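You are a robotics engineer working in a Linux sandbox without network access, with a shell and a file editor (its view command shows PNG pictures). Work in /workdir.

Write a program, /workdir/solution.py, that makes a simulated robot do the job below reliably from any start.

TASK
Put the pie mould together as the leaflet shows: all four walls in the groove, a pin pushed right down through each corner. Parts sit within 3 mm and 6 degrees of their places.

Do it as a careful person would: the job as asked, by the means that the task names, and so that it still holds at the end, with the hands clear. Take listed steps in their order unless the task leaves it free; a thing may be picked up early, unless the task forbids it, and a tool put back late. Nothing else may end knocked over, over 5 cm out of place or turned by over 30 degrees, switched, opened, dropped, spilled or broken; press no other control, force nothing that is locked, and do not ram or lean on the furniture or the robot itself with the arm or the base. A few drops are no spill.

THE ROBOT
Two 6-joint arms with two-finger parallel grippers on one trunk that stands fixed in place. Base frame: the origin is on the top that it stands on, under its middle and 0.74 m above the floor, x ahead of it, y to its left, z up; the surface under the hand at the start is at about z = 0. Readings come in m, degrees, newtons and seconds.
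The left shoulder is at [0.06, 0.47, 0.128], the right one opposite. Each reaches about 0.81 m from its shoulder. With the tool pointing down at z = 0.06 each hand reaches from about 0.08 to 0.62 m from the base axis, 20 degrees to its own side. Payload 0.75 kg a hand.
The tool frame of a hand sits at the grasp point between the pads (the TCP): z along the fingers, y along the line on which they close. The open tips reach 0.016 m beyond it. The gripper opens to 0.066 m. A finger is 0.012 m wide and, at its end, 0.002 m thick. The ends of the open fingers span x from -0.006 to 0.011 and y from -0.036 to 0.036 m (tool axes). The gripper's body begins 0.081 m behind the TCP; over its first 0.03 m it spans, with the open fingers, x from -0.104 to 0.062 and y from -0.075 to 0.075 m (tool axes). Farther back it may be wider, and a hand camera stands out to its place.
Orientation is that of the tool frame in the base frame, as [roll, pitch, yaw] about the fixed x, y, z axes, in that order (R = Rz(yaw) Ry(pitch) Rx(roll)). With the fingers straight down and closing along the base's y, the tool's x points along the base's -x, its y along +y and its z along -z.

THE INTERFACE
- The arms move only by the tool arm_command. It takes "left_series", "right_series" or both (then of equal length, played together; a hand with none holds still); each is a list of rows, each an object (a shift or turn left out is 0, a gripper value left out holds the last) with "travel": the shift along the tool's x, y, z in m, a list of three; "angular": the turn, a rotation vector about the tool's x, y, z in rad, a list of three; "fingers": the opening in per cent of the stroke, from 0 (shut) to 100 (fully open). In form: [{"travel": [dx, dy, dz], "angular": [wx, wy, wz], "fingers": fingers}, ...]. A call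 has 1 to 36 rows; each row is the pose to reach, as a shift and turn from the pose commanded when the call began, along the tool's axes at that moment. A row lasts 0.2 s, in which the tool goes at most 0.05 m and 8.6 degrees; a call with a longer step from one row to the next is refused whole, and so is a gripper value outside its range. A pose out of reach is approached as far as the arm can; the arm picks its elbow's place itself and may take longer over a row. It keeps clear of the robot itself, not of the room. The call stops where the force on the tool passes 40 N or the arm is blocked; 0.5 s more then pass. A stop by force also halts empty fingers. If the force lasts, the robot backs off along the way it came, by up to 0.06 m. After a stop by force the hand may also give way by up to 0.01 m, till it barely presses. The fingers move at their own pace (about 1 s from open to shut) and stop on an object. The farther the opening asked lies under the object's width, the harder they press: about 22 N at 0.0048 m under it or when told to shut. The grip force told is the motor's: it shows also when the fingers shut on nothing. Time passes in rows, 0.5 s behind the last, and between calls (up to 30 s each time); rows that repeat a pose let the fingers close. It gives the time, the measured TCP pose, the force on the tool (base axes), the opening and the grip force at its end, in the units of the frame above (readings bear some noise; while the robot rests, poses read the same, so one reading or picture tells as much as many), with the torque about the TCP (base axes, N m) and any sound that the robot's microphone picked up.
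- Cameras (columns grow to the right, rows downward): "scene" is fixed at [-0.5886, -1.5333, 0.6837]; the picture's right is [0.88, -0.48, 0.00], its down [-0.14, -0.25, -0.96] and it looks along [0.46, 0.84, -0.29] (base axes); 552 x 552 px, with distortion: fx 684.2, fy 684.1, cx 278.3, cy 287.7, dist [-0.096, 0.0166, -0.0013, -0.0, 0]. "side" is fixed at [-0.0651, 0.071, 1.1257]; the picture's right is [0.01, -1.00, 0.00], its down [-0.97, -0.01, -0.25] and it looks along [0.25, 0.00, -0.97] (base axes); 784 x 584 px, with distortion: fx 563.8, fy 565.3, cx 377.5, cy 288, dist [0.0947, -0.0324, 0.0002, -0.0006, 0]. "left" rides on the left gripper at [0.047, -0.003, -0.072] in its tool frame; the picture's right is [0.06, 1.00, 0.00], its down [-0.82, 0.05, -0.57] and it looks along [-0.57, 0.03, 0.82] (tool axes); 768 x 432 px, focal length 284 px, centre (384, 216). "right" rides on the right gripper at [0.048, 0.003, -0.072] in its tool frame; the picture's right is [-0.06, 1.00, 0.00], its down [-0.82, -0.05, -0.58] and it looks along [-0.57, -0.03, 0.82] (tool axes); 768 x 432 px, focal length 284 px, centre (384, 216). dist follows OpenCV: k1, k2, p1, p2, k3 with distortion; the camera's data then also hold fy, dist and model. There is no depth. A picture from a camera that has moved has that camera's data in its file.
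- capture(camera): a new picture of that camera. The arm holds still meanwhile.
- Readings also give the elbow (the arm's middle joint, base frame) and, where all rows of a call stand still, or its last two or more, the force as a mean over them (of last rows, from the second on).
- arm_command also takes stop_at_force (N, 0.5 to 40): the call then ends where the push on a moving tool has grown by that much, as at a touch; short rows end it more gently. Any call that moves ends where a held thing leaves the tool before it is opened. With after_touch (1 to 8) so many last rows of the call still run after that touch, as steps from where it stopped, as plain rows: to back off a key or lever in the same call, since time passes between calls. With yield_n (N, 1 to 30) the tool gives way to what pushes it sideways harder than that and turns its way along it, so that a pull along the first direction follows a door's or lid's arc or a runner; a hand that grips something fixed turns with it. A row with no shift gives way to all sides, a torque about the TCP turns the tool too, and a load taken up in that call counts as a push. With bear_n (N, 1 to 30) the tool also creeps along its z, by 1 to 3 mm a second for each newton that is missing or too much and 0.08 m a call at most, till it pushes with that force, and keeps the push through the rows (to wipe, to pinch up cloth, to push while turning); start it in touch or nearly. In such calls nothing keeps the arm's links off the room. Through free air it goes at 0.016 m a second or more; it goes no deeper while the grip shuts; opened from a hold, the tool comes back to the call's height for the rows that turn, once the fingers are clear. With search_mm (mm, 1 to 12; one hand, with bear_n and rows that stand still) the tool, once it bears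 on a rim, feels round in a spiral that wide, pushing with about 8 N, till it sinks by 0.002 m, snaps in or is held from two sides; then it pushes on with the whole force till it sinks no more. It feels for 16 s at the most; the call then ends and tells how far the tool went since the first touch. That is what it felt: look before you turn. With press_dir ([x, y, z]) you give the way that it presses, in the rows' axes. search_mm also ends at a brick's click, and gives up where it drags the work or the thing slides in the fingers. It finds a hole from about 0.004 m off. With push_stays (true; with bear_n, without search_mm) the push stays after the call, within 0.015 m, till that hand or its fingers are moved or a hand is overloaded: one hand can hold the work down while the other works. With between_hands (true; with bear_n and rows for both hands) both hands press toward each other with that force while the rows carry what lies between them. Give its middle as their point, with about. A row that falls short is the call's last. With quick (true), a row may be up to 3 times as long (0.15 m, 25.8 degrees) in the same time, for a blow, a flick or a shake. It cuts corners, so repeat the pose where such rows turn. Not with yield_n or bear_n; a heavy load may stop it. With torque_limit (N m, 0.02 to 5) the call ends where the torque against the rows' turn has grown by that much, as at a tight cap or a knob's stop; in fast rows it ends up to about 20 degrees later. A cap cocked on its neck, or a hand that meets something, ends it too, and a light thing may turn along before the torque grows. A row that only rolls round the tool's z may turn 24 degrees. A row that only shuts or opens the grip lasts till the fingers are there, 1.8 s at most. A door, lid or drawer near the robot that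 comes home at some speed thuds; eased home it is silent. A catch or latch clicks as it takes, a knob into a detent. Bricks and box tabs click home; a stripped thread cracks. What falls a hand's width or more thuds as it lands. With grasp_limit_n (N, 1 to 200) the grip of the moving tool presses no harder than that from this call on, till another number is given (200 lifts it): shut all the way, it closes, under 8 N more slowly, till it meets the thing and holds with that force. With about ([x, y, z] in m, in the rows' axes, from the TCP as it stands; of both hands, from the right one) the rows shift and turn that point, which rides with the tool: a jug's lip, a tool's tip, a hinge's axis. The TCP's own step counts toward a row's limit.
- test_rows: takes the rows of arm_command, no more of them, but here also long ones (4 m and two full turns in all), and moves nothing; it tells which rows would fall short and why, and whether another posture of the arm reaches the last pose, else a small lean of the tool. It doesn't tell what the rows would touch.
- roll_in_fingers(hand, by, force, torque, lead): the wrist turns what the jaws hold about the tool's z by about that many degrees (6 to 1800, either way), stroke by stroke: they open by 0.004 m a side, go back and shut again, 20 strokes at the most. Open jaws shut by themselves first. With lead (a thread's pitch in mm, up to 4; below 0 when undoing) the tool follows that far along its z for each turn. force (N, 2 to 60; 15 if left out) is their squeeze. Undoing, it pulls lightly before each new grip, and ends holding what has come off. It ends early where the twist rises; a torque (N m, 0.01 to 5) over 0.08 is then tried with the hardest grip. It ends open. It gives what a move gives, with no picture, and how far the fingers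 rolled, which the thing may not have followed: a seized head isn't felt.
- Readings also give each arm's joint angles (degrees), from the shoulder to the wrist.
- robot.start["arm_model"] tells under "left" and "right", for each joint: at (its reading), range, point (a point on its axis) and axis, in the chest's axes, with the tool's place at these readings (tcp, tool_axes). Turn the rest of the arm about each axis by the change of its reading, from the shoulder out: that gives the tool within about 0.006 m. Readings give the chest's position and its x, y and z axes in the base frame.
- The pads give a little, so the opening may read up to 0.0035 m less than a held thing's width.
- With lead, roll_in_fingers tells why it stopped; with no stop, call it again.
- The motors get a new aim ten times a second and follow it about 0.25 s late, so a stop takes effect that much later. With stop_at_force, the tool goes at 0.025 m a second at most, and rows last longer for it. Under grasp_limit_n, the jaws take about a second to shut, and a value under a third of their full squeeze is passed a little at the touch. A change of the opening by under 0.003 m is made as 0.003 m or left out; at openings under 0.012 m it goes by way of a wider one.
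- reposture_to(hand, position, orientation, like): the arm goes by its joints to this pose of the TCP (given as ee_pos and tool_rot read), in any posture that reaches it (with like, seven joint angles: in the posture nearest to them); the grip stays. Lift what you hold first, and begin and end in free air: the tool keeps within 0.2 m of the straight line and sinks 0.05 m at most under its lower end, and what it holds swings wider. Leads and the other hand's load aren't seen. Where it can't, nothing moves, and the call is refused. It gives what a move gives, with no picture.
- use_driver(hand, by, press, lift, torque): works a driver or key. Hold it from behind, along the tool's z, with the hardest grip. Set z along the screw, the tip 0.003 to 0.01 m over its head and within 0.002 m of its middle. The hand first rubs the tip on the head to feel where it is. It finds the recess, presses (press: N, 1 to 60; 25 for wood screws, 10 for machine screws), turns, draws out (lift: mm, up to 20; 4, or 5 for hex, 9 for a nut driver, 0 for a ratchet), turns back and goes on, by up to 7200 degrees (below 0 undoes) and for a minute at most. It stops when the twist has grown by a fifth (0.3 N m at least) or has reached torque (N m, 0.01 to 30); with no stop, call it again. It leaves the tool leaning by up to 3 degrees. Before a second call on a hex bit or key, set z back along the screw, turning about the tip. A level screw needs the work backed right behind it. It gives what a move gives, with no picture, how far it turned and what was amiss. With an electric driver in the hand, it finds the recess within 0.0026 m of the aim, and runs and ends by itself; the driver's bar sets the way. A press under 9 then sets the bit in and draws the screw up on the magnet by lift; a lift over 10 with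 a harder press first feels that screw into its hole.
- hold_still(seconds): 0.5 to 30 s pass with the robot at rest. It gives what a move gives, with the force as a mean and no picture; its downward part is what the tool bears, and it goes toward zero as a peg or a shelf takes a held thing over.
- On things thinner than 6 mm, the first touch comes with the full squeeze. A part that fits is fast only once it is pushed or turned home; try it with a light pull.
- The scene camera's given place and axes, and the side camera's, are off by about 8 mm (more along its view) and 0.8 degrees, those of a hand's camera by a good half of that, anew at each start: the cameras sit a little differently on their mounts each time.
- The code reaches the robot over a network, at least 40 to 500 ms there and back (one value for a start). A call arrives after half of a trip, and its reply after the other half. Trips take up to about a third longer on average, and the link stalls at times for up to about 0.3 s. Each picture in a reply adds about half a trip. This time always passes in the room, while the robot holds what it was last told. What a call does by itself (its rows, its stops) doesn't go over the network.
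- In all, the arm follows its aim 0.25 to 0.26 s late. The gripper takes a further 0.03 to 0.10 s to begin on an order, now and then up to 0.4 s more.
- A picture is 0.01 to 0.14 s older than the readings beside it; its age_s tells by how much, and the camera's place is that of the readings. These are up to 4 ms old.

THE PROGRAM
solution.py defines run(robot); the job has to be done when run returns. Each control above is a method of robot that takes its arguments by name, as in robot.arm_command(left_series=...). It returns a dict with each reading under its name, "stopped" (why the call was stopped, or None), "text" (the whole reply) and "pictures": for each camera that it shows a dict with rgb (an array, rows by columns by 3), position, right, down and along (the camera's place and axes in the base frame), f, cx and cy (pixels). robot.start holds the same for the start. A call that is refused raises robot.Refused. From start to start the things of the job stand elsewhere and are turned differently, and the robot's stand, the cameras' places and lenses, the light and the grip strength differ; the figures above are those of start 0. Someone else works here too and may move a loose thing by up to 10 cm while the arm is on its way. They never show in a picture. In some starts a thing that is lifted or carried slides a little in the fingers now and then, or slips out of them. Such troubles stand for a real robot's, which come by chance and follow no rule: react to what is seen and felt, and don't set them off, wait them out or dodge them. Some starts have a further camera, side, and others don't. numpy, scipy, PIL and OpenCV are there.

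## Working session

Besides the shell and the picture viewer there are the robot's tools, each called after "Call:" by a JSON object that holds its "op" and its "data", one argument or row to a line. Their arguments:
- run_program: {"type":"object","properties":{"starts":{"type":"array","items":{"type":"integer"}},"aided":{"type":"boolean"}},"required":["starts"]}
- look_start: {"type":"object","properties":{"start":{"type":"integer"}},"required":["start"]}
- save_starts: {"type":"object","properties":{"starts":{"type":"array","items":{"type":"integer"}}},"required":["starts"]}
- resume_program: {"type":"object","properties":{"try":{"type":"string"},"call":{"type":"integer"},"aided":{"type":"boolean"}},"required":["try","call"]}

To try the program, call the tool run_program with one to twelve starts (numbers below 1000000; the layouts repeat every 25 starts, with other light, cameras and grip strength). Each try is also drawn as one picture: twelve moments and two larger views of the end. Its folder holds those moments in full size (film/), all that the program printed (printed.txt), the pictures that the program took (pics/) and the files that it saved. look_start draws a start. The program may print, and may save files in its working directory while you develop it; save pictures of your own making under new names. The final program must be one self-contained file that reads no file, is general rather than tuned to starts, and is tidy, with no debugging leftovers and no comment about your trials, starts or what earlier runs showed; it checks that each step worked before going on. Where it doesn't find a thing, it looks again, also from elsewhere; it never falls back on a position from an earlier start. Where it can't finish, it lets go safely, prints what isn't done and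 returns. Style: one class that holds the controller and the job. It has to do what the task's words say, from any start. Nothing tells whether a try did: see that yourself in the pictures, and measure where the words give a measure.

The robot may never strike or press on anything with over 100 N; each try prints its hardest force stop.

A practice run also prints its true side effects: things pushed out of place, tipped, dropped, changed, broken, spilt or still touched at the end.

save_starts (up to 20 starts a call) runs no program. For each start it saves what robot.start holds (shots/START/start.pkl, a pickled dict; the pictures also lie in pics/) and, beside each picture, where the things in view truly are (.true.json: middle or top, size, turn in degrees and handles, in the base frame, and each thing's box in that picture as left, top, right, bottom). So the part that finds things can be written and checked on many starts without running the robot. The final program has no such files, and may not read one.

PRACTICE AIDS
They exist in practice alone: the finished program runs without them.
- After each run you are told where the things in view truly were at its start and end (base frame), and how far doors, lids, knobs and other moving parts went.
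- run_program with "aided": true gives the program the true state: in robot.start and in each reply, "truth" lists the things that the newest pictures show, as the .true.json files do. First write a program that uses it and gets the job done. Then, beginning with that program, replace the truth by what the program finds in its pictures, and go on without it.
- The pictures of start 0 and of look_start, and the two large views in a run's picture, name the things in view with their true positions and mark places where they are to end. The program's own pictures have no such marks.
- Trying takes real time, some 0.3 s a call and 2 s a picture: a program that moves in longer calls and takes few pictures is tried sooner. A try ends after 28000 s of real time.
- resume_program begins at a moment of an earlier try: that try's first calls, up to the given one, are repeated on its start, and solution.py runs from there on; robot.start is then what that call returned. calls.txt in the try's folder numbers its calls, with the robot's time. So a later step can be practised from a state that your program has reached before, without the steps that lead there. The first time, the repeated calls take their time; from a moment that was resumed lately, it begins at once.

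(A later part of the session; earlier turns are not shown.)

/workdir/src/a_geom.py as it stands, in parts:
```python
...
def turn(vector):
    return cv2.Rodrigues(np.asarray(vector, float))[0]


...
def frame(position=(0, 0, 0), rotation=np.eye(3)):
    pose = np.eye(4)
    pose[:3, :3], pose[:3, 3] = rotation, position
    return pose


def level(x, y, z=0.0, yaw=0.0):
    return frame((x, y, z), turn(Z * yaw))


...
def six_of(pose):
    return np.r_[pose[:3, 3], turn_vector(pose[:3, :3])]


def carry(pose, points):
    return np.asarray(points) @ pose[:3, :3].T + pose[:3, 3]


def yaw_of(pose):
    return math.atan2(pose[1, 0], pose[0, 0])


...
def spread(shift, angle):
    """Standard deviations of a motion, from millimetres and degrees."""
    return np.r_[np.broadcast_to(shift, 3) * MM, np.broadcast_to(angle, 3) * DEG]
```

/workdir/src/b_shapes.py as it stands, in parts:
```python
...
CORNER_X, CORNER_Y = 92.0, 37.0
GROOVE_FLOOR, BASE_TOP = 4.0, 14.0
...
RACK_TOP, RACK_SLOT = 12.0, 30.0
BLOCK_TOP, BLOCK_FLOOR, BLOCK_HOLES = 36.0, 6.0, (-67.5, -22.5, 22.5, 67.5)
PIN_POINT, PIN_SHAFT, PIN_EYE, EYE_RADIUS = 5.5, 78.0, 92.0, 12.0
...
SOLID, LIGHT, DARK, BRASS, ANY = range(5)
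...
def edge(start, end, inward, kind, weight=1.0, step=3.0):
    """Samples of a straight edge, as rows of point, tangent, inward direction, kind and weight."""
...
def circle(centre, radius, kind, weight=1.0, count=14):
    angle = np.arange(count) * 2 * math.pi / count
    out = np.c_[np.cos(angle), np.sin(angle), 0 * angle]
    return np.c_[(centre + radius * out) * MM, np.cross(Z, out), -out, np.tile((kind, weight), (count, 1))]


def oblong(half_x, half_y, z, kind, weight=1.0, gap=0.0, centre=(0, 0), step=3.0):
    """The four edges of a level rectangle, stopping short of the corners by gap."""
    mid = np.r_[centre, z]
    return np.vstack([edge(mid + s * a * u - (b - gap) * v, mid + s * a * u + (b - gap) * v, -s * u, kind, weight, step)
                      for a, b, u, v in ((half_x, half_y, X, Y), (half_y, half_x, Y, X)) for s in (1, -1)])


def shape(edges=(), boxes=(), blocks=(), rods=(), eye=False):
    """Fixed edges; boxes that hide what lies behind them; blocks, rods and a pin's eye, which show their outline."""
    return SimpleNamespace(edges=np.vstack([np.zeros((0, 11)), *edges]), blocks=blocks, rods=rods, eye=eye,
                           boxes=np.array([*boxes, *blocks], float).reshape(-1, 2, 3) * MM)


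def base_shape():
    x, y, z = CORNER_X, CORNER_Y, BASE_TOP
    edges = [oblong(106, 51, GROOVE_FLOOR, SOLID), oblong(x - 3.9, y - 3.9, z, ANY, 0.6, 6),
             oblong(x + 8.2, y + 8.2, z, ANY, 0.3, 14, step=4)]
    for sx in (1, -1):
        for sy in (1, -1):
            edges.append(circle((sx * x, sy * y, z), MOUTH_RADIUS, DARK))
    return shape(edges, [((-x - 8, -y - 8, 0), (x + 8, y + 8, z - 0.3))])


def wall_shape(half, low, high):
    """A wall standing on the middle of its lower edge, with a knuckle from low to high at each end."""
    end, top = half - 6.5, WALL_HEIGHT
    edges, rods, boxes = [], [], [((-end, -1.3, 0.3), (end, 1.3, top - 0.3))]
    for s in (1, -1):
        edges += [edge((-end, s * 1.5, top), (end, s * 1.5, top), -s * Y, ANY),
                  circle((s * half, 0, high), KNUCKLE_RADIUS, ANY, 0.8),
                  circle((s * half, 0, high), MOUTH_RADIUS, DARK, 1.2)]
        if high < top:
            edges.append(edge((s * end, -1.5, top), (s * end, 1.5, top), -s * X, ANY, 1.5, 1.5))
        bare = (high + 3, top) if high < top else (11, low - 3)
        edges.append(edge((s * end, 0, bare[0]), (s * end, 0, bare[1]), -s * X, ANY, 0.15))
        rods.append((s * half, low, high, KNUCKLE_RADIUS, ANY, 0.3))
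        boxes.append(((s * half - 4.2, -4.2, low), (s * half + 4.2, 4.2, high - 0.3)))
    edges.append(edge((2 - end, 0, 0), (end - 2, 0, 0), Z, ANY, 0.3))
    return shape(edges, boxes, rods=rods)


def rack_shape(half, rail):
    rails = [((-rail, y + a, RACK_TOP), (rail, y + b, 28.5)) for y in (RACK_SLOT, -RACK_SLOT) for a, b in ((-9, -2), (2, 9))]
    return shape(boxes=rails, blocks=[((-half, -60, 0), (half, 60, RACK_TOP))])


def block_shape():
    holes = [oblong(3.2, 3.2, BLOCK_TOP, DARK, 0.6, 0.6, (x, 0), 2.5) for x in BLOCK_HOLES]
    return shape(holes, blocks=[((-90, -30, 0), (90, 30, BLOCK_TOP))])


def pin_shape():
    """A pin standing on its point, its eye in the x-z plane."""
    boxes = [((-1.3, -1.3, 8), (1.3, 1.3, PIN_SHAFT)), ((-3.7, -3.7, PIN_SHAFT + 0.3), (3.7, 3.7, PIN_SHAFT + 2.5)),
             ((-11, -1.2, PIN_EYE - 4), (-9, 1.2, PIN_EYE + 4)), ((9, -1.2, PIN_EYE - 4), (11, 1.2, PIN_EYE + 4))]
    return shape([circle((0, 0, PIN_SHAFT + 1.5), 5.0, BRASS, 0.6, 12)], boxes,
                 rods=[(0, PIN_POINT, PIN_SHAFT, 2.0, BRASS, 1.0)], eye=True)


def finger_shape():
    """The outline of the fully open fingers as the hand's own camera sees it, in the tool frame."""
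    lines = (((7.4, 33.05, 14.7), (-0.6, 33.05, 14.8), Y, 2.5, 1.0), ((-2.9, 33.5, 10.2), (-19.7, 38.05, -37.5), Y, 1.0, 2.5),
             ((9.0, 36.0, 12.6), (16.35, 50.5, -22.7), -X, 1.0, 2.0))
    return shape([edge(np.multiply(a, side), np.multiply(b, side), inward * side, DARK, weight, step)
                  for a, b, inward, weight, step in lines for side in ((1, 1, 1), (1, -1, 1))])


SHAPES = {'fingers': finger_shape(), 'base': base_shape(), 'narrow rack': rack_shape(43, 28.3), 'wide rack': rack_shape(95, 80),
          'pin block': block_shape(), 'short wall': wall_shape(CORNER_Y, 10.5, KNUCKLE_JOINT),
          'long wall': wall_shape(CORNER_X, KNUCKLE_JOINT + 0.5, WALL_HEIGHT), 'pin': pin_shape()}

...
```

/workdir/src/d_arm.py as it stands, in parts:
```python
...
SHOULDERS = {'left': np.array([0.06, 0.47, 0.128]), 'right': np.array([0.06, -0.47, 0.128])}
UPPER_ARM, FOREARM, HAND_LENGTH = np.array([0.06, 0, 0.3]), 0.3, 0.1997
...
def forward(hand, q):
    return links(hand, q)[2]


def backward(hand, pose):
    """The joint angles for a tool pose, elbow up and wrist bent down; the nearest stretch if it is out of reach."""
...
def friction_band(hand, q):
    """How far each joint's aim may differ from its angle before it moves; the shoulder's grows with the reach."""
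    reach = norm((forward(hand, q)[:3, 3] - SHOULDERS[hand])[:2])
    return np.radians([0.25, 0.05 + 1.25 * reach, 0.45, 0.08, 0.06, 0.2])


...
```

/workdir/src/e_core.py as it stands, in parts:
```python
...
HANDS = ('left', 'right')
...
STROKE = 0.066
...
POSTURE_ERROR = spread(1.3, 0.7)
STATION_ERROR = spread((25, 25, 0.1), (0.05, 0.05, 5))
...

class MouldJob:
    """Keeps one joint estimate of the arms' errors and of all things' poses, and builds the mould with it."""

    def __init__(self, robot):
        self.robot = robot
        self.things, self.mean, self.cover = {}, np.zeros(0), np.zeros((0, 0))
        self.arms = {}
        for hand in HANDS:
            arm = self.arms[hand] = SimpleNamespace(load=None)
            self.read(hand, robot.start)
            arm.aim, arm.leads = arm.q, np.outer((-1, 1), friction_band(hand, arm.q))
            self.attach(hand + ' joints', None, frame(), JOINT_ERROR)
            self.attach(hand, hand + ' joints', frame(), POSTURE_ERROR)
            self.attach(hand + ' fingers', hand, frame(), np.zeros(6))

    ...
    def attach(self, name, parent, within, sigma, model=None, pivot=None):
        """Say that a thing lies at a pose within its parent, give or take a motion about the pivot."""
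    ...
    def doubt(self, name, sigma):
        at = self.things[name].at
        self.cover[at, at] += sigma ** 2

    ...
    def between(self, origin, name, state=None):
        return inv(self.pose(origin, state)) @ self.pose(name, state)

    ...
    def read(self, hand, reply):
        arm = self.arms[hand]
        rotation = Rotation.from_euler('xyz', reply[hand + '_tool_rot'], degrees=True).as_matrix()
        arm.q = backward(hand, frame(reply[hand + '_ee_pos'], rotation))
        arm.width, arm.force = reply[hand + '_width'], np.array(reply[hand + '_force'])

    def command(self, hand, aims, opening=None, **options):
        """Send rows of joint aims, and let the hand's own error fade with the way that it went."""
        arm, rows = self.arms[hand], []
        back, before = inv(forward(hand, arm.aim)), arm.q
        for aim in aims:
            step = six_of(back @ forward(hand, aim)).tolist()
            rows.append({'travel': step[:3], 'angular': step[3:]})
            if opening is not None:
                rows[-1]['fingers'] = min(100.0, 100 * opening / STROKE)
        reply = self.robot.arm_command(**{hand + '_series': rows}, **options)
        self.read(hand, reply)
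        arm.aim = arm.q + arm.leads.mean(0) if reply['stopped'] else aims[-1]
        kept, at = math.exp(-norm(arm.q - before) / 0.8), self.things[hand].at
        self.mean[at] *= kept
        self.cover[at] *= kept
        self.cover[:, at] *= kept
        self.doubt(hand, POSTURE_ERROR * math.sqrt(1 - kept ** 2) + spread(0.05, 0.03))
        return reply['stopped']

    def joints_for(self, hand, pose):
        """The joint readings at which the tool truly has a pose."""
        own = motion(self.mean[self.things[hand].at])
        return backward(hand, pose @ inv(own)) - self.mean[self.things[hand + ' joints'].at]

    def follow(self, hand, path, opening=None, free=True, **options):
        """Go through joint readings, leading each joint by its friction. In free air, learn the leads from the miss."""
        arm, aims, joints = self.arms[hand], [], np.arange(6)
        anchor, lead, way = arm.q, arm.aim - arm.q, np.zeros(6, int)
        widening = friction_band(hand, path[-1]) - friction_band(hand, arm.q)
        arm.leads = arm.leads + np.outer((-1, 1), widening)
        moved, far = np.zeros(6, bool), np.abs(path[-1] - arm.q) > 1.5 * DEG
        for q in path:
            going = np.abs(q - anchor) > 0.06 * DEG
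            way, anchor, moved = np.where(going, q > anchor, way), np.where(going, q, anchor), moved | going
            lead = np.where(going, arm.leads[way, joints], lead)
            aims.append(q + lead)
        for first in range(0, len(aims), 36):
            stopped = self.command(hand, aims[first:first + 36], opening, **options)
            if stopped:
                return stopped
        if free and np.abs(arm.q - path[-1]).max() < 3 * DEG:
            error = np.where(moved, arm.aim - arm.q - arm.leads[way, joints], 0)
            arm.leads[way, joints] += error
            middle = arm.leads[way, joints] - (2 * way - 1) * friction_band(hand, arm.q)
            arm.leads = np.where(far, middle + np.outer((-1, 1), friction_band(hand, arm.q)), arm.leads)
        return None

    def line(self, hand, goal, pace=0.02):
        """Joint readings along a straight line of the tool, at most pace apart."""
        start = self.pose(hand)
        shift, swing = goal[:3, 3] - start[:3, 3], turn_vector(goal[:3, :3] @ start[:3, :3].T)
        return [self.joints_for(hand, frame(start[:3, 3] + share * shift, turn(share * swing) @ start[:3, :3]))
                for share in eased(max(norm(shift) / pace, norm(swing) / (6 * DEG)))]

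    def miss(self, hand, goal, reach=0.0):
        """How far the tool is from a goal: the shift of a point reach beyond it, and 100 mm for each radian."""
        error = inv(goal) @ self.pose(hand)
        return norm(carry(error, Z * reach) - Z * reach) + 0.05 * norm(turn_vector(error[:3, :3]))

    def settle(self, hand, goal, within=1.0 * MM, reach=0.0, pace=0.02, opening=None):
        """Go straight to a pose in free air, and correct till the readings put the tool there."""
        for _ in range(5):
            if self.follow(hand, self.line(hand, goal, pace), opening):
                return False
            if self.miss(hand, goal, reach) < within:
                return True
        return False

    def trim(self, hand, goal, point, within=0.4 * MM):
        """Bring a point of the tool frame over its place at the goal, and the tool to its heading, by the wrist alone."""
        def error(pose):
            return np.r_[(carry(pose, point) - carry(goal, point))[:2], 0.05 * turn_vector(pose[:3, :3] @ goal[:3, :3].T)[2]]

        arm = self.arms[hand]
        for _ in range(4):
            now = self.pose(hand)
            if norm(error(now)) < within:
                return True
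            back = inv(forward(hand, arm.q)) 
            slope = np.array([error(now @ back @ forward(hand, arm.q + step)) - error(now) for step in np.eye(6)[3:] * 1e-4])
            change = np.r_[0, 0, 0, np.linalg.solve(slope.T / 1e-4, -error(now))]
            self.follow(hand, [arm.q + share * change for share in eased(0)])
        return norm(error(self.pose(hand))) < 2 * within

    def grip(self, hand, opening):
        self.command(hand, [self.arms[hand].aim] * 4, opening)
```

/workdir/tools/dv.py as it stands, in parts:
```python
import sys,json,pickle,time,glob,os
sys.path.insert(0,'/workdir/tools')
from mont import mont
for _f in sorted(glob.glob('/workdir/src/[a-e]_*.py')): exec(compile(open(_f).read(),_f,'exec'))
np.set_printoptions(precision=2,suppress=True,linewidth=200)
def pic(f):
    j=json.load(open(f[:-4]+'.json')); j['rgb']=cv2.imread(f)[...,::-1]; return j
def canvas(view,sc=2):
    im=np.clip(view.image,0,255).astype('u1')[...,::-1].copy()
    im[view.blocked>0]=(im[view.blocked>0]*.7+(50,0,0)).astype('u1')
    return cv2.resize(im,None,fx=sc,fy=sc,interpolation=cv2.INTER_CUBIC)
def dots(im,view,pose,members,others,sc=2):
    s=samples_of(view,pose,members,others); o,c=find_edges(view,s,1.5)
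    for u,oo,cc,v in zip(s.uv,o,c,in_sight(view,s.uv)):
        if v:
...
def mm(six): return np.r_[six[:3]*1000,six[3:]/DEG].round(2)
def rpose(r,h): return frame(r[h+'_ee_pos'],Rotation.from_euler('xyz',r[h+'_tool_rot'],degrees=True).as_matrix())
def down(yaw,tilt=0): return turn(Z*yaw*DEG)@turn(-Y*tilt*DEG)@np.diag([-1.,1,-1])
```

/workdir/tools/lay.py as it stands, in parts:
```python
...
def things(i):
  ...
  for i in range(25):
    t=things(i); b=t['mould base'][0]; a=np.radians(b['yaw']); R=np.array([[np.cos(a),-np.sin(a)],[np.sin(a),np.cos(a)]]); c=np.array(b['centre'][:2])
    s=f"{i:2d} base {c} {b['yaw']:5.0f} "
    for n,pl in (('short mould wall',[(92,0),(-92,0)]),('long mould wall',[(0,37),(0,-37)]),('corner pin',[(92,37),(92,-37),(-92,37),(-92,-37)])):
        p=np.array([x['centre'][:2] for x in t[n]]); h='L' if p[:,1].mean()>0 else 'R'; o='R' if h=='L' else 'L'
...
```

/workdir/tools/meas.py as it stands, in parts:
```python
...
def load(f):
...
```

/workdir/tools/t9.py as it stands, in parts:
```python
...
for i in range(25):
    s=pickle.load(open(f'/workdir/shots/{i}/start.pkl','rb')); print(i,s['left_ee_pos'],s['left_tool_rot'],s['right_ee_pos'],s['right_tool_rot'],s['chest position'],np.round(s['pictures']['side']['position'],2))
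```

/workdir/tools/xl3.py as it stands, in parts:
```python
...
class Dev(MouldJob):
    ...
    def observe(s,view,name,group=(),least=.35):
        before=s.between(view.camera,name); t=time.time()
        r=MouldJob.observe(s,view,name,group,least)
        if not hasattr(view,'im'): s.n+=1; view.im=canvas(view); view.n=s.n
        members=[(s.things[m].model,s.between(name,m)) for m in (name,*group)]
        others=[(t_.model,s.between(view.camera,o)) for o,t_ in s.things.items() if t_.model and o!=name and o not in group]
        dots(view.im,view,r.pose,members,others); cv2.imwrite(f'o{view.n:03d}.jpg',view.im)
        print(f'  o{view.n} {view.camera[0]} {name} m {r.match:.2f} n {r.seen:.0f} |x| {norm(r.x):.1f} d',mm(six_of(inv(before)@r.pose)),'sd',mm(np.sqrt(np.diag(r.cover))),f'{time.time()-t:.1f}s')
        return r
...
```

View /workdir/view/m.png

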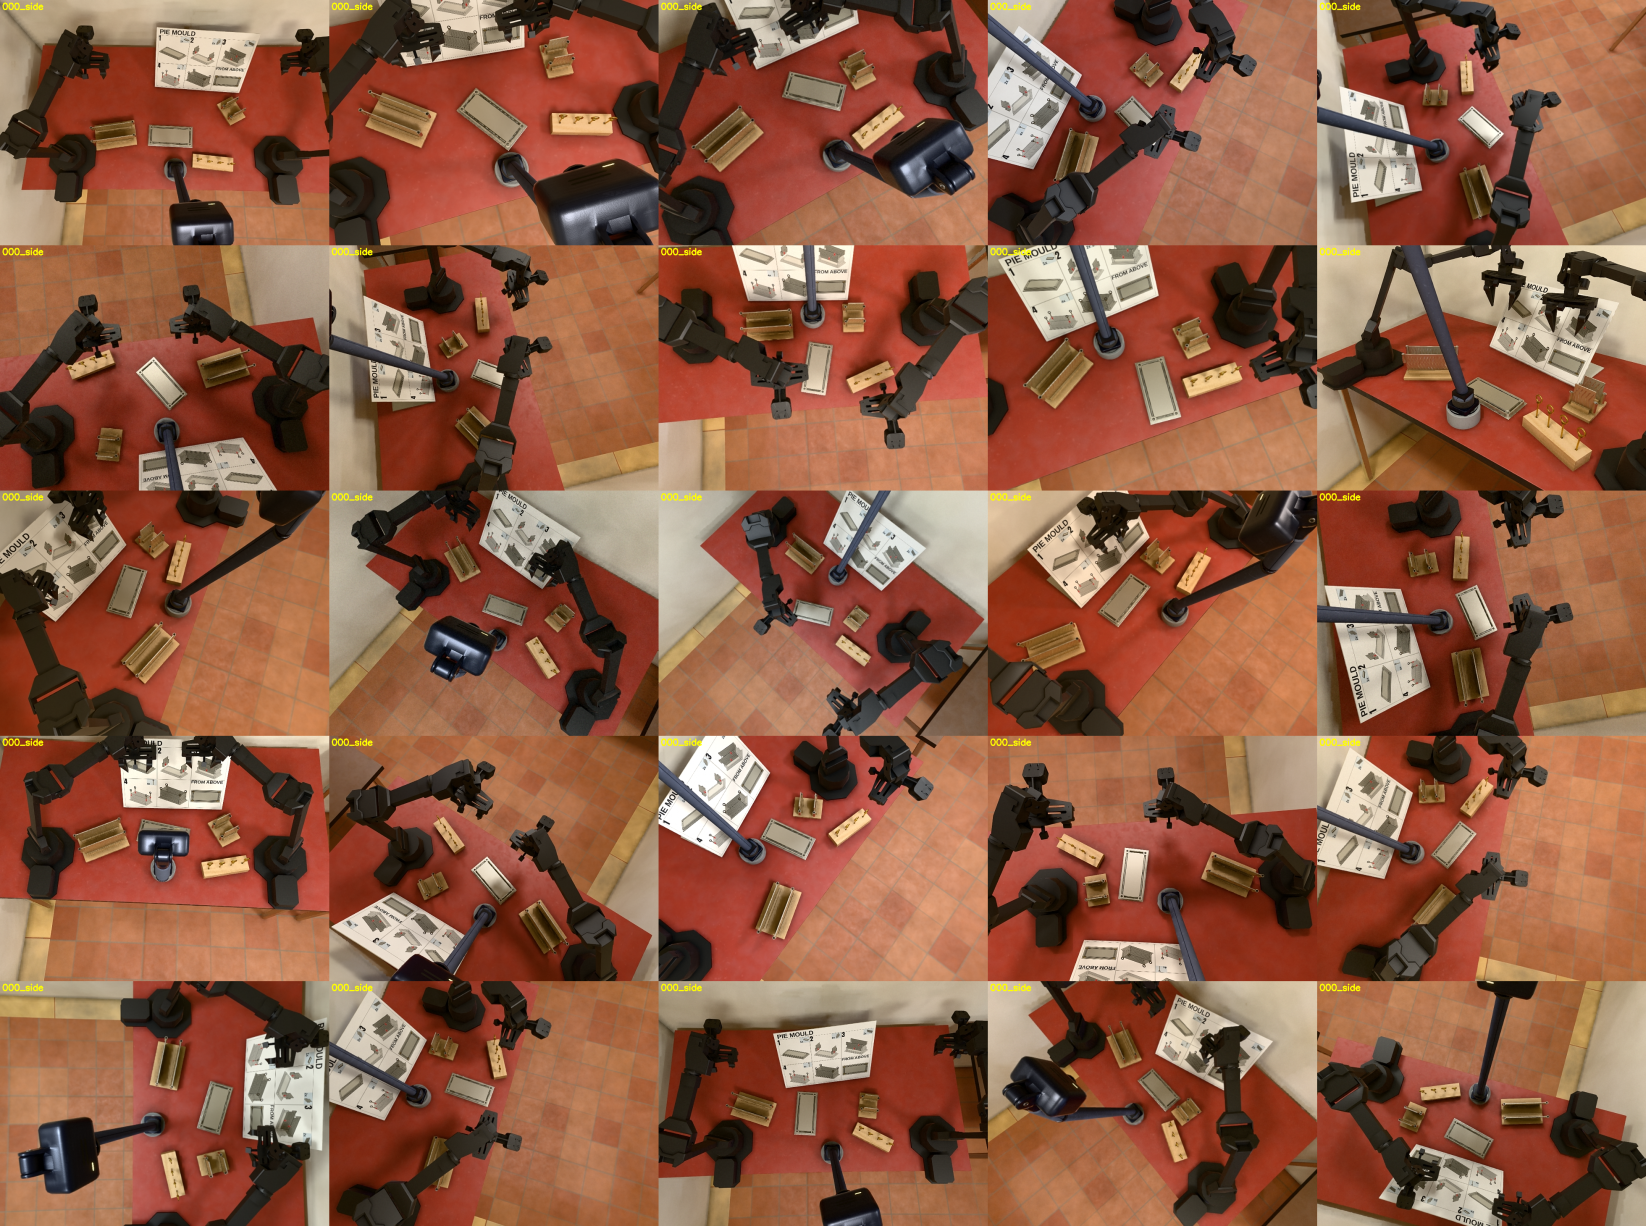

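```bash
cd /workdir
cat > tools/build.py <<'E'
import glob,sys
def source(): return ''.join(open(f).read() for f in sorted(glob.glob('/workdir/src/[a-z]_*.py')))
if __name__=='__main__': open(sys.argv[1] if len(sys.argv)>1 else '/workdir/tools/built.py','w').write(source())
E
python - <<'E'
import re
p='/workdir/tools/dv.py'; s=open(p).read()
s=s.replace("for _f in sorted(glob.glob('/workdir/src/[a-e]_*.py')): exec(compile(open(_f).read(),_f,'exec'))","from build import source\n_src=source(); open('built_used.py','w').write(_src); exec(compile(_src,os.path.abspath('built_used.py'),'exec'))")
s=s.replace("def down(yaw,tilt=0): return turn(Z*yaw*DEG)@turn(-Y*tilt*DEG)@np.diag([-1.,1,-1])\n","")
open(p,'w').write(s)

p='/workdir/src/d_arm.py'; s=open(p).read()
s+='''

def pointing_down(position, yaw=0.0, tilt=0.0):
    """A tool pose with the camera behind the fingers, which face yaw and are tilted forward."""
    return frame(position, turn(Z * yaw) @ turn(-Y * tilt) @ np.diag([-1.0, 1.0, -1.0]))


def hand_balls(opening):
    """Balls (centre and radius, tool frame) that hold the gripper and a margin round it."""
    half = opening / MM / 2
    sided = np.array([(3, half + 1, 10, 10), (0, half + 8, -15, 20), (0, half + 10, -45, 30), (0, 45, -100, 42)])
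    middle = [(-75, 0, -115, 50), (50, 0, -90, 38), (0, 0, -150, 60), (0, 0, -210, 60)]
    return np.vstack([sided, sided * (1, -1, 1, 1), middle]) * MM


def crowding(poses, balls, obstacles):
    """For each pose, a cost for how deep its balls reach into obstacles, each a pose, a box and a rounding."""
    centres = np.einsum('...ij,mj->...mi', poses[..., :3, :3], balls[:, :3]) + poses[..., None, :3, 3]
    cost = np.zeros(poses.shape[:-2])
    for pose, (low, high), rounding in obstacles:
        local = carry(inv(pose), centres)
        depth = balls[:, 3] + rounding - norm(local - np.clip(local, low, high), axis=-1)
        cost += (np.maximum(depth.max(-1), 0) / (10 * MM)) ** 2
    return cost


def strain(hand, poses):
    """For each tool pose, a cost that passes 1 as the arm nears full stretch, its own waist or the end of its roll."""
    wrist = poses[..., :3, 3] - HAND_LENGTH * poses[..., :3, 2] - SHOULDERS[hand]
    span, radius = norm(wrist, axis=-1), norm(wrist[..., :2], axis=-1)
    facing = -poses[..., :2, 0] / norm(poses[..., :2, 0], axis=-1, keepdims=True)
    roll = np.arccos(np.clip((facing * wrist[..., :2]).sum(-1) / radius, -1, 1))
    excess = np.array([(span - 0.55) / 0.025, (0.13 - radius) / 0.03, (roll - 135 * DEG) / (15 * DEG)])
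    return (np.maximum(excess, 0) ** 2).sum(0) + 0.03 * roll


ROBOT_PARTS = [(frame(), (-0.1 * Z, 0.03 * Z), 0.052), (frame(0.06 * Z, turn(-17 * DEG * Y)), (0 * Z, 0.7 * Z), 0.024),
               *[(frame(shoulder * (1, 1, 0)), (0 * Z, 0.14 * Z), 0.05) for shoulder in SHOULDERS.values()]]
'''
open(p,'w').write(s)

p='/workdir/src/b_shapes.py'; s=open(p).read()
s=s.replace('''    return SimpleNamespace(edges=np.vstack([np.zeros((0, 11)), *edges]), blocks=blocks, rods=rods, eye=eye,
                           boxes=np.array([*boxes, *blocks], float).reshape(-1, 2, 3) * MM)
''','''    boxes = np.array([*boxes, *blocks], float).reshape(-1, 2, 3) * MM
    return SimpleNamespace(edges=np.vstack([np.zeros((0, 11)), *edges]), blocks=blocks, rods=rods, eye=eye, boxes=boxes,
                           bounds=bounds and np.array(bounds) * MM)
''').replace("def shape(edges=(), boxes=(), blocks=(), rods=(), eye=False):","def shape(bounds, edges=(), boxes=(), blocks=(), rods=(), eye=False):")
s=s.replace("return shape(edges, [((-x - 8,","return shape(((-106, -51, 0), (106, 51, z)), edges, [((-x - 8,")
s=s.replace("return shape(edges, boxes, rods=rods)","return shape(((-half - 5, -4, 0), (half + 5, 4, top)), edges, boxes, rods=rods)")
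s=s.replace("return shape(boxes=rails, blocks=","return shape(((-half, -60, 0), (half, 60, 28.5)), boxes=rails, blocks=")
s=s.replace("return shape(holes, blocks=[((-90, -30, 0), (90, 30, BLOCK_TOP))])","body = ((-90, -30, 0), (90, 30, BLOCK_TOP))\n    return shape(body, holes, blocks=[body])")
s=s.replace("return shape([circle((0, 0, PIN_SHAFT + 1.5), 5.0, BRASS, 0.6, 12)], boxes,","return shape(((-12, -4, 0), (12, 4, PIN_EYE + EYE_RADIUS)), [circle((0, 0, PIN_SHAFT + 1.5), 5.0, BRASS, 0.6, 12)], boxes,")
s=s.replace("return shape([edge(np.multiply(a, side)","return shape(None, [edge(np.multiply(a, side)")
open(p,'w').write(s)

p='/workdir/src/e_core.py'; s=open(p).read()
a=s.index("    def command(self"); b=s.index("    def joints_for")
s=s[:a]+'''    def command(self, hand, aims, opening=None):
        """Send rows of joint aims, and let the hand's own error fade with the way that it went."""
        arm, rows = self.arms[hand], []
        back, before = inv(forward(hand, arm.aim)), arm.q
        arm.opening = arm.opening if opening is None else opening
        for aim in aims:
            step = six_of(back @ forward(hand, aim)).tolist()
            rows.append({'travel': step[:3], 'angular': step[3:], 'fingers': min(100.0, 100 * arm.opening / STROKE)})
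        reply = self.robot.arm_command(**{hand + '_series': rows})
        self.read(hand, reply)
        arm.aim = arm.q + arm.leads.mean(0) if reply['stopped'] else aims[-1]
        kept, at = math.exp(-norm(arm.q - before) / 0.8), self.things[hand].at
        self.mean[at] *= kept
        self.cover[at] *= kept
        self.cover[:, at] *= kept
        self.doubt(hand, POSTURE_ERROR * math.sqrt(1 - kept ** 2) + spread(0.05, 0.03))
        return not reply['stopped']

'''+s[b:]
a=s.index("    def follow(self"); b=s.index("    def line(self")
s=s[:a]+'''    def follow(self, hand, path, opening=None, free=True):
        """Go through joint readings, leading each joint by its friction. In free air, learn the leads from the miss."""
        arm, aims, joints = self.arms[hand], [self.arms[hand].aim], np.arange(6)
        anchor, lead, way = arm.q, arm.aim - arm.q, np.zeros(6, int)
        widening = friction_band(hand, path[-1]) - friction_band(hand, arm.q)
        arm.leads = arm.leads + np.outer((-1, 1), widening)
        moved, far = np.zeros(6, bool), np.abs(path[-1] - arm.q) > 1.5 * DEG
        for q in path:
            going = np.abs(q - anchor) > 0.06 * DEG
            way, anchor, moved = np.where(going, q > anchor, way), np.where(going, q, anchor), moved | going
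            lead = np.where(going, arm.leads[way, joints], lead)
            step = six_of(inv(forward(hand, aims[-1])) @ forward(hand, q + lead))
            aims.extend(np.linspace(aims[-1], q + lead, 2 + int(max(norm(step[:3]) / 0.042, norm(step[3:]) / (7.5 * DEG))))[1:])
        calls = np.array_split(aims[1:], math.ceil((len(aims) - 1) / 36))
        if not all(self.command(hand, rows, opening) for rows in calls):
            return False
        if free and np.abs(arm.q - path[-1]).max() < 3 * DEG:
            band = friction_band(hand, arm.q)
            arm.leads[way, joints] = np.where(moved, arm.aim - arm.q, arm.leads[way, joints])
            middle = arm.leads[way, joints] - (2 * way - 1) * band
            arm.leads = np.where(far, middle + np.outer((-1, 1), band), arm.leads)
            drift = arm.leads.mean(0) - np.clip(arm.leads.mean(0), -2 * DEG, 2 * DEG)
            arm.aim, arm.leads = arm.aim - drift, arm.leads - drift
        return True

'''+s[b:]
s=s.replace("if self.follow(hand, self.line(hand, goal, pace), opening):\n                return False","if not self.follow(hand, self.line(hand, goal, pace), opening):\n                return False")
s=s.replace("SimpleNamespace(load=None)","SimpleNamespace(load=None, opening=STROKE)")
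s=s.replace("back = inv(forward(hand, arm.q)) \n","back = inv(forward(hand, arm.q))\n")
s=s.replace('''    def grip(self, hand, opening):
        self.command(hand, [self.arms[hand].aim] * 4, opening)''','''    def grip(self, hand, opening, rows=4):
        self.command(hand, [self.arms[hand].aim] * rows, opening)''')
s=s.replace('''

class MouldJob:''','''
HALF_TURN = level(0, 0, 0, math.pi)

# Where each kind of part is kept and where it belongs (a wall's y points out of the mould), and how it is handled.
KINDS = {
    'short wall': SimpleNamespace(
        store='narrow rack', slots=[level(0, s * RACK_SLOT * MM, RACK_TOP * MM) for s in (1, -1)],
        seats=[level(s * CORNER_X * MM, 0, GROOVE_FLOOR * MM, -s * math.pi / 2) for s in (1, -1)],
        play=spread((1.5, 0.5, 0.2), (1.5, 0.2, 1)), grasp=(0, 0, 0.078), opening=0.034, draw=0.06, hover=0.05),
    'long wall': SimpleNamespace(
        store='wide rack', slots=[level(0, s * RACK_SLOT * MM, RACK_TOP * MM) for s in (1, -1)],
        seats=[level(0, s * CORNER_Y * MM, GROOVE_FLOOR * MM, (1 - s) * math.pi / 2) for s in (1, -1)],
        play=spread((1.5, 0.5, 0.2), (1.5, 0.2, 0.5)), grasp=(-0.05, 0, 0.078), opening=0.034, draw=0.06, hover=0.092),
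    'pin': SimpleNamespace(
        store='pin block', slots=[level(x * MM, 0, BLOCK_FLOOR * MM) for x in BLOCK_HOLES],
        seats=[level(a * CORNER_X * MM, b * CORNER_Y * MM, BLOCK_FLOOR * MM) for a, b in ((1, 1), (-1, -1), (1, -1), (-1, 1))],
        play=spread((1, 1, 0.2), (2, 2, 5)), grasp=(-0.0045, 0, 0.099), opening=0.025, draw=0.05, hover=0.092)}
TILTS = np.radians([0, 10, 20])


class MouldJob:''')
open(p,'w').write(s)
E
cat > src/f_plan.py <<'E'

    # ------------------------------------------------------------ planning

    def obstacles(self, without=()):
        loads = [arm.load for arm in self.arms.values()]
        return ROBOT_PARTS + [(self.pose(name), SHAPES[thing.model].bounds, 0.0) for name, thing in self.things.items()
                              if thing.model not in (None, 'fingers') and name not in loads and name not in without]

    def balls(self, hand):
        """The balls of a gripper and of the lower edge of what it holds."""
        arm = self.arms[hand]
        balls = hand_balls(arm.opening)
        if arm.load:
            (low, _, _), (high, _, _) = SHAPES[self.things[arm.load].model].bounds
            points = carry(self.between(hand, arm.load), np.outer(np.linspace(low, high, 9), X))
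            balls = np.vstack([balls, np.c_[points, np.full(len(points), 0.025)]])
        return balls

    def travel(self, hand, goal, opening=None):
        """Swing to a pose, over or round whatever is in the way."""
        start, end = backward(hand, self.pose(hand)), backward(hand, goal)
        length = max(norm(self.pose(hand)[:3, 3] - goal[:3, 3]) / 0.022, np.abs(end - start).max() / (6 * DEG))
        shares = np.sin(np.linspace(0, math.pi / 2, int(length * 1.3) + 4)[1:]) ** 2
        plain = np.array([forward(hand, start + share * (end - start)) for share in shares])
        arch = np.sin(shares * math.pi)[:, None] ** 0.6
        inward = (SHOULDERS[hand] - plain[:, :3, 3]) * (1, 1, 0)
        ways = [(lift, pull) for lift in (0, 0.02, 0.04, 0.07, 0.11) for pull in (0, 0.15, 0.3)]
        routes = np.array([plain] * len(ways))
        for route, (lift, pull) in zip(routes, ways):
            route[:, :3, 3] += arch * (lift * Z + pull * inward)
        costs = (crowding(routes, self.balls(hand), self.obstacles()) + strain(hand, routes)).sum(1) + np.dot(ways, (10, 3))
        return self.follow(hand, [self.joints_for(hand, pose) for pose in routes[costs.argmin()]], opening)

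    def park(self, hand):
        """Bring a hand back to its own side, clear of the other's work."""
        rest = pointing_down(SHOULDERS[hand] * (1, 1, 0) + (0.22, 0, 0.24))
        if self.miss(hand, rest) > 0.04:
            self.travel(hand, rest)

    def hand_for(self, station):
        return 'left' if self.pose(station)[1, 3] > 0 else 'right'

    def awkwardness(self, hand, places, kind, obstacles):
        """For places of a part, the cost of holding it there and above: axes for the tilt and the side are added."""
        holds = np.array([[side @ pointing_down(kind.grasp, 0, tilt) for side in (frame(), HALF_TURN)] for tilt in TILTS])
        low = places[..., None, None, :, :] @ holds
        high, balls = frame(kind.hover * Z) @ low, hand_balls(kind.opening)
        costs = strain(hand, high) + crowding(low, balls, obstacles) + crowding(high, balls, obstacles)
        return costs + TILTS[:, None] * 0.6, holds

    def choose_grasp(self, hand, part, seat):
        """The tool's pose on a part that suits both where the part is and where it goes."""
        kind, obstacles = KINDS[self.things[part].model], self.obstacles([part])
        here, holds = self.awkwardness(hand, self.pose(part), kind, obstacles)
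        there, _ = self.awkwardness(hand, self.pose('base') @ seat, kind, obstacles)
        costs = here + there.min(1, keepdims=True)
        return holds[np.unravel_index(costs.argmin(), costs.shape)]

    def site_costs(self, sites):
        """How hard it would be to build the mould with its base at each of these poses."""
        obstacles, costs = self.obstacles(self.family('base')), 0
        for kind in KINDS.values():
            seated, _ = self.awkwardness(self.hand_for(kind.store), sites[:, None] @ np.array(kind.seats), kind, obstacles)
            costs = costs + seated.min((2, 3)).max(1)
        return costs

    def family(self, name):
        return [name] + [other for other, thing in self.things.items() if thing.parent == name and thing.model]

    def plan_slide(self):
        """The hand, its pose on the base's lip and the base's way to a better site; None if it lies well enough."""
        start, obstacles = self.pose('base'), self.obstacles(['base'])
        x, y, yaw = start[0, 3], start[1, 3], yaw_of(start)
        moves = np.array([(to_x - x, to_y - y, swing) for to_x in np.arange(0.1, max(x, 0.2) + 0.01, 0.015)
                          for to_y in np.arange(-0.09, 0.091, 0.015) for swing in np.radians(np.arange(-90, 91, 10))])
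        sites = np.array([level(x + dx, y + dy, 0, yaw + swing) for dx, dy, swing in moves])
        rim = oblong(106, 51, 7, 0, step=20)[:, :3]
        rim = np.c_[np.vstack([rim, np.array([(a * 106, b * 51, 7) for a in (1, -1) for b in (1, -1)]) * MM]), np.full(len(rim) + 4, 0.016)]
        costs = self.site_costs(sites) + 3 * crowding(sites, rim, obstacles) + 3 * norm(moves[:, :2], axis=1) + 0.3 * np.abs(moves[:, 2])
        best, plan = self.site_costs(start[None])[0] - 0.5, None
        shares, allowed = np.linspace(0, 1, 21), crowding(start, rim, obstacles)
        lips = np.array([side @ pointing_down((0, -0.0435, 0.021), facing) for side in (frame(), HALF_TURN) for facing in (0, math.pi)])
        for index in np.argsort(costs)[:60]:
            dx, dy, swing = moves[index]
            for bow, timing in [(bow, timing) for bow in (0, 0.03, 0.06) for timing in (1, 0.5, 2)]:
                way = np.array([level(x + s * dx + bow * math.sin(s * math.pi), y + s * dy, 0, yaw + swing * s ** timing) for s in shares])
                cost = costs[index] + 3 * max(crowding(way, rim, obstacles).max() - allowed, 0) + 3 * bow
                for hand in HANDS if cost < best else ():
                    held = way[:, None] @ lips
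                    effort = (strain(hand, frame(0.03 * Z) @ held) + crowding(held, hand_balls(0.01), obstacles)).max(0)
                    if cost + 0.5 * effort.min() < best:
                        best, plan = cost + 0.5 * effort.min(), (hand, lips[effort.argmin()], way)
        return plan
E
cat > tools/xl5.py <<'E'
from dv import *
from lay import things as lay_things
def put_stations(s,L,sig=.3):
    t=lay_things(L)
    for n,k in (('base','mould base'),('narrow rack',)*2,('wide rack',)*2,('pin block',)*2):
        if k in t: p=level(*t[k][0]['centre'][:2],0,t[k][0]['yaw']*DEG)
        else:
            q=np.array([x['centre'][:2] for x in t['corner pin']]); p=level(*q.mean(0),0,t['corner pin'][0]['yaw']*DEG)
        s.attach(n,None,p,STATION_ERROR*sig,n)
    for m,k in KINDS.items():
        for i,slot in enumerate(k.slots): s.attach(f'{m} {i}',k.store,slot,k.play,m)
    if 'leaflet' in t and 'leaflet' in SHAPES:
        x=t['leaflet'][0]; s.attach('leaflet',None,level(*x['centre'][:2],0,x['yaw']*DEG)@LEAFLET_LEAN,STATION_ERROR*.1,'leaflet')
class Fake:
    def __init__(s,i): s.start=pickle.load(open(f'/workdir/shots/{i}/start.pkl','rb'))
E
python - <<'E'
p='/workdir/src/b_shapes.py'; s=open(p).read()
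s=s.replace('''def finger_shape():''','''def leaflet_shape():
    """The board of the leaflet, its printed face upward."""
    board = ((-210, -148.5, -4), (210, 148.5, 0))
    return shape(board, [oblong(210, 148.5, 0, LIGHT, step=6)], [board])


def finger_shape():''')
s=s.replace("'pin': pin_shape()}","'pin': pin_shape(),\n          'leaflet': leaflet_shape()}\nLEAFLET_LEAN = frame((0, -0.008, 0.133), turn(X * 62 * DEG))")
open(p,'w').write(s)
E
cd tools; cat > t10.py <<'E'
from xl5 import *
for L in range(25):
    s=MouldJob(Fake(L)); put_stations(s,L); t=time.time(); b=s.pose('base')
    c0=s.site_costs(b[None])[0]; p=s.plan_slide()
    o=f'{L:2d} {mm(np.r_[b[:2,3],0,0,0,yaw_of(b)])[[0,1,5]]} c {c0:.1f}'
    if p:
        e=p[2][-1]; o+=f' -> {p[0]} {mm(np.r_[e[:2,3],0,0,0,yaw_of(e)])[[0,1,5]]} c {s.site_costs(e[None])[0]:.1f} mid {(p[2][10][:2,3]*1000).round()}'
        s.attach('base',None,e,STATION_ERROR*.1)
    for m,k in KINDS.items():
        h=s.hand_for(k.store); o+=' |'
        for i,seat in enumerate(k.seats):
            g=s.choose_grasp(h,f'{m} {i}',seat); tilt=math.degrees(math.acos(-g[2,2]))
            ti=round(tilt/10); c=s.awkwardness(h,s.pose(f'{m} {i}'),k,s.obstacles([f'{m} {i}']))[0][ti].min()
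            o+=f' {tilt:.0f}:{c:.1f}'
    print(o,f'{time.time()-t:.1f}s')
b=s.pose('leaflet'); print(carry(b,np.array([[0,-.1485,0],[0,.1485,0]])))
E
python t10.py
```

```text
 0 [159.  19.  88.] c 9.1 -> right [145. -60.  88.] c 0.2 mid [152. -20.] | 0:0.0 0:0.0 | 0:0.0 0:0.0 | 10:0.1 0:0.0 10:0.1 0:0.0 3.3s
 1 [175.  12.  36.] c 3.9 -> right [145. -30.  46.] c 0.5 mid [160.  -9.] | 10:0.1 0:0.0 | 0:0.0 10:0.2 | 20:0.2 0:0.0 10:0.1 0:0.0 3.3s
 2 [244. -44.  47.] c 3.6 -> right [160. -30.  47.] c 0.6 mid [202. -37.] | 10:0.1 0:0.0 | 0:0.0 10:0.1 | 20:0.2 0:0.0 10:0.1 0:0.0 4.5s
 3 [195.  41. -21.] c 6.7 -> left [175.  60. -71.] c 0.3 mid [185.  50.] | 0:0.0 0:0.0 | 10:0.1 0:0.0 | 10:0.1 0:0.0 10:0.1 0:0.0 3.5s
 4 [224.  51. -63.] c 1.6 -> left [205.  75. -93.] c 0.3 mid [214.  63.] | 0:0.0 0:0.0 | 10:0.1 10:0.1 | 10:0.1 0:0.0 0:0.0 0:0.0 3.4s
 5 [191.  -5.  34.] c 3.3 -> right [190.  60.  34.] c 0.4 mid [190.  28.] | 0:0.0 0:0.0 | 20:0.2 0:0.0 | 0:0.0 10:0.1 0:0.0 0:0.0 3.2s
 6 [220. -22. -34.] c 9.5 -> left [205.  75. -94.] c 0.3 mid [213.  26.] | 0:0.0 0:0.0 | 10:0.1 10:0.1 | 10:0.1 0:0.0 0:0.0 0:0.0 3.5s
 7 [219.   1. 167.] c 5.8 -> left [160.  60.  87.] c 0.2 mid [190.  30.] | 0:0.0 0:0.0 | 0:0.0 0:0.0 | 0:0.0 10:0.1 0:0.0 10:0.1 3.4s
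 8 [197. 101.  -5.] c 0.1 | 0:0.0 0:0.0 | 0:2.2 0:2.1 | 0:0.0 0:0.0 0:0.0 0:0.0 3.2s
 9 [129. -18. -97.] c 2.3 -> right [ 115.  -45. -107.] c 0.3 mid [122. -32.] | 0:0.0 0:0.0 | 0:0.0 0:0.0 | 0:0.0 10:0.1 0:0.0 10:0.2 3.3s
10 [209.  12. -86.] c 8.5 -> left [160. -30. -76.] c 0.5 mid [184.  -9.] | 0:0.0 10:0.1 | 0:0.0 0:0.0 | 0:0.0 10:0.1 0:0.0 20:0.2 3.3s
11 [154.  55. -74.] c 17.9 -> left [145. -30. -64.] c 0.4 mid [150.  13.] | 0:0.0 10:0.1 | 0:0.1 0:0.1 | 0:0.0 10:0.1 0:0.0 20:0.2 3.3s
12 [240.  35. 118.] c 3.7 -> left [175.  60. 108.] c 0.3 mid [208.  48.] | 0:0.0 0:0.0 | 0:0.0 10:0.1 | 0:0.0 10:0.1 0:0.0 10:0.1 3.7s
13 [189.  79. -85.] c 36.9 -> left [175. -15.  -5.] c 1.4 mid [182.  32.] | 0:0.0 0:0.0 | 0:0.1 20:0.3 | 20:0.2 0:0.0 0:0.0 0:0.0 3.3s
14 [151.  16. 104.] c 2.9 -> right [175.  45.  64.] c 0.3 mid [193.  31.] | 0:0.0 0:0.0 | 0:0.0 0:0.0 | 0:0.0 20:0.2 0:0.0 0:0.0 3.1s
15 [ 151.    3. -100.] c 6.1 -> right [130. -60. -90.] c 0.2 mid [140. -28.] | 0:0.0 0:0.0 | 0:0.0 0:0.0 | 0:0.0 10:0.1 0:0.0 10:0.2 3.4s
16 [153.  56.  74.] c 0.2 | 0:0.0 0:0.0 | 0:0.0 0:0.0 | 0:0.0 10:0.1 0:0.0 0:0.0 3.0s
17 [ 75. 132.  12.] c 22.0 -> left [115.  90. -78.] c 0.2 mid [ 95. 111.] | 0:0.0 0:0.0 | 10:0.1 0:0.0 | 0:0.0 0:0.0 0:0.0 0:0.0 3.0s
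18 [114. 137. -11.] c 30.1 -> left [115.  90. -81.] c 0.2 mid [115. 114.] | 0:0.0 0:0.0 | 10:0.1 10:0.1 | 0:0.0 0:0.0 0:0.0 0:0.0 3.1s
19 [171.  80.  63.] c 0.3 | 0:0.0 0:0.0 | 10:0.1 0:0.0 | 0:0.0 10:0.1 0:0.0 0:0.0 3.1s
20 [ 268.   69. -106.] c 51.2 -> left [145. -15. -66.] c 0.7 mid [207.  27.] | 0:0.0 20:0.2 | 0:0.0 0:0.0 | 0:0.0 10:0.1 0:0.0 20:0.2 4.6s
21 [206.  99.  -3.] c 18.3 -> left [190.  75.  37.] c 0.3 mid [198.  87.] | 0:0.0 0:0.0 | 20:0.2 0:0.0 | 0:0.0 0:0.0 0:0.0 0:0.0 3.3s
22 [190. 116.  -4.] c 33.9 -> left [175. -30. -14.] c 0.7 mid [182.  43.] | 0:0.0 0:0.0 | 0:0.0 20:0.3 | 10:0.1 0:0.0 0:0.0 10:0.1 3.3s
23 [179.  19.  91.] c 9.4 -> left [130.  15. 111.] c 3.8 mid [155.  17.] | 20:0.2 0:0.0 | 0:0.0 0:0.0 | 20:0.2 0:0.0 20:0.2 0:0.0 3.3s
24 [ 214.    6. -103.] c 10.4 -> right [160. -60. -83.] c 0.2 mid [187. -27.] | 0:0.0 0:0.0 | 0:0.0 0:0.0 | 10:0.1 10:0.1 0:0.0 10:0.1 3.5s
[[ 0.33 -0.01  0.  ]
 [ 0.47 -0.01  0.26]]
```

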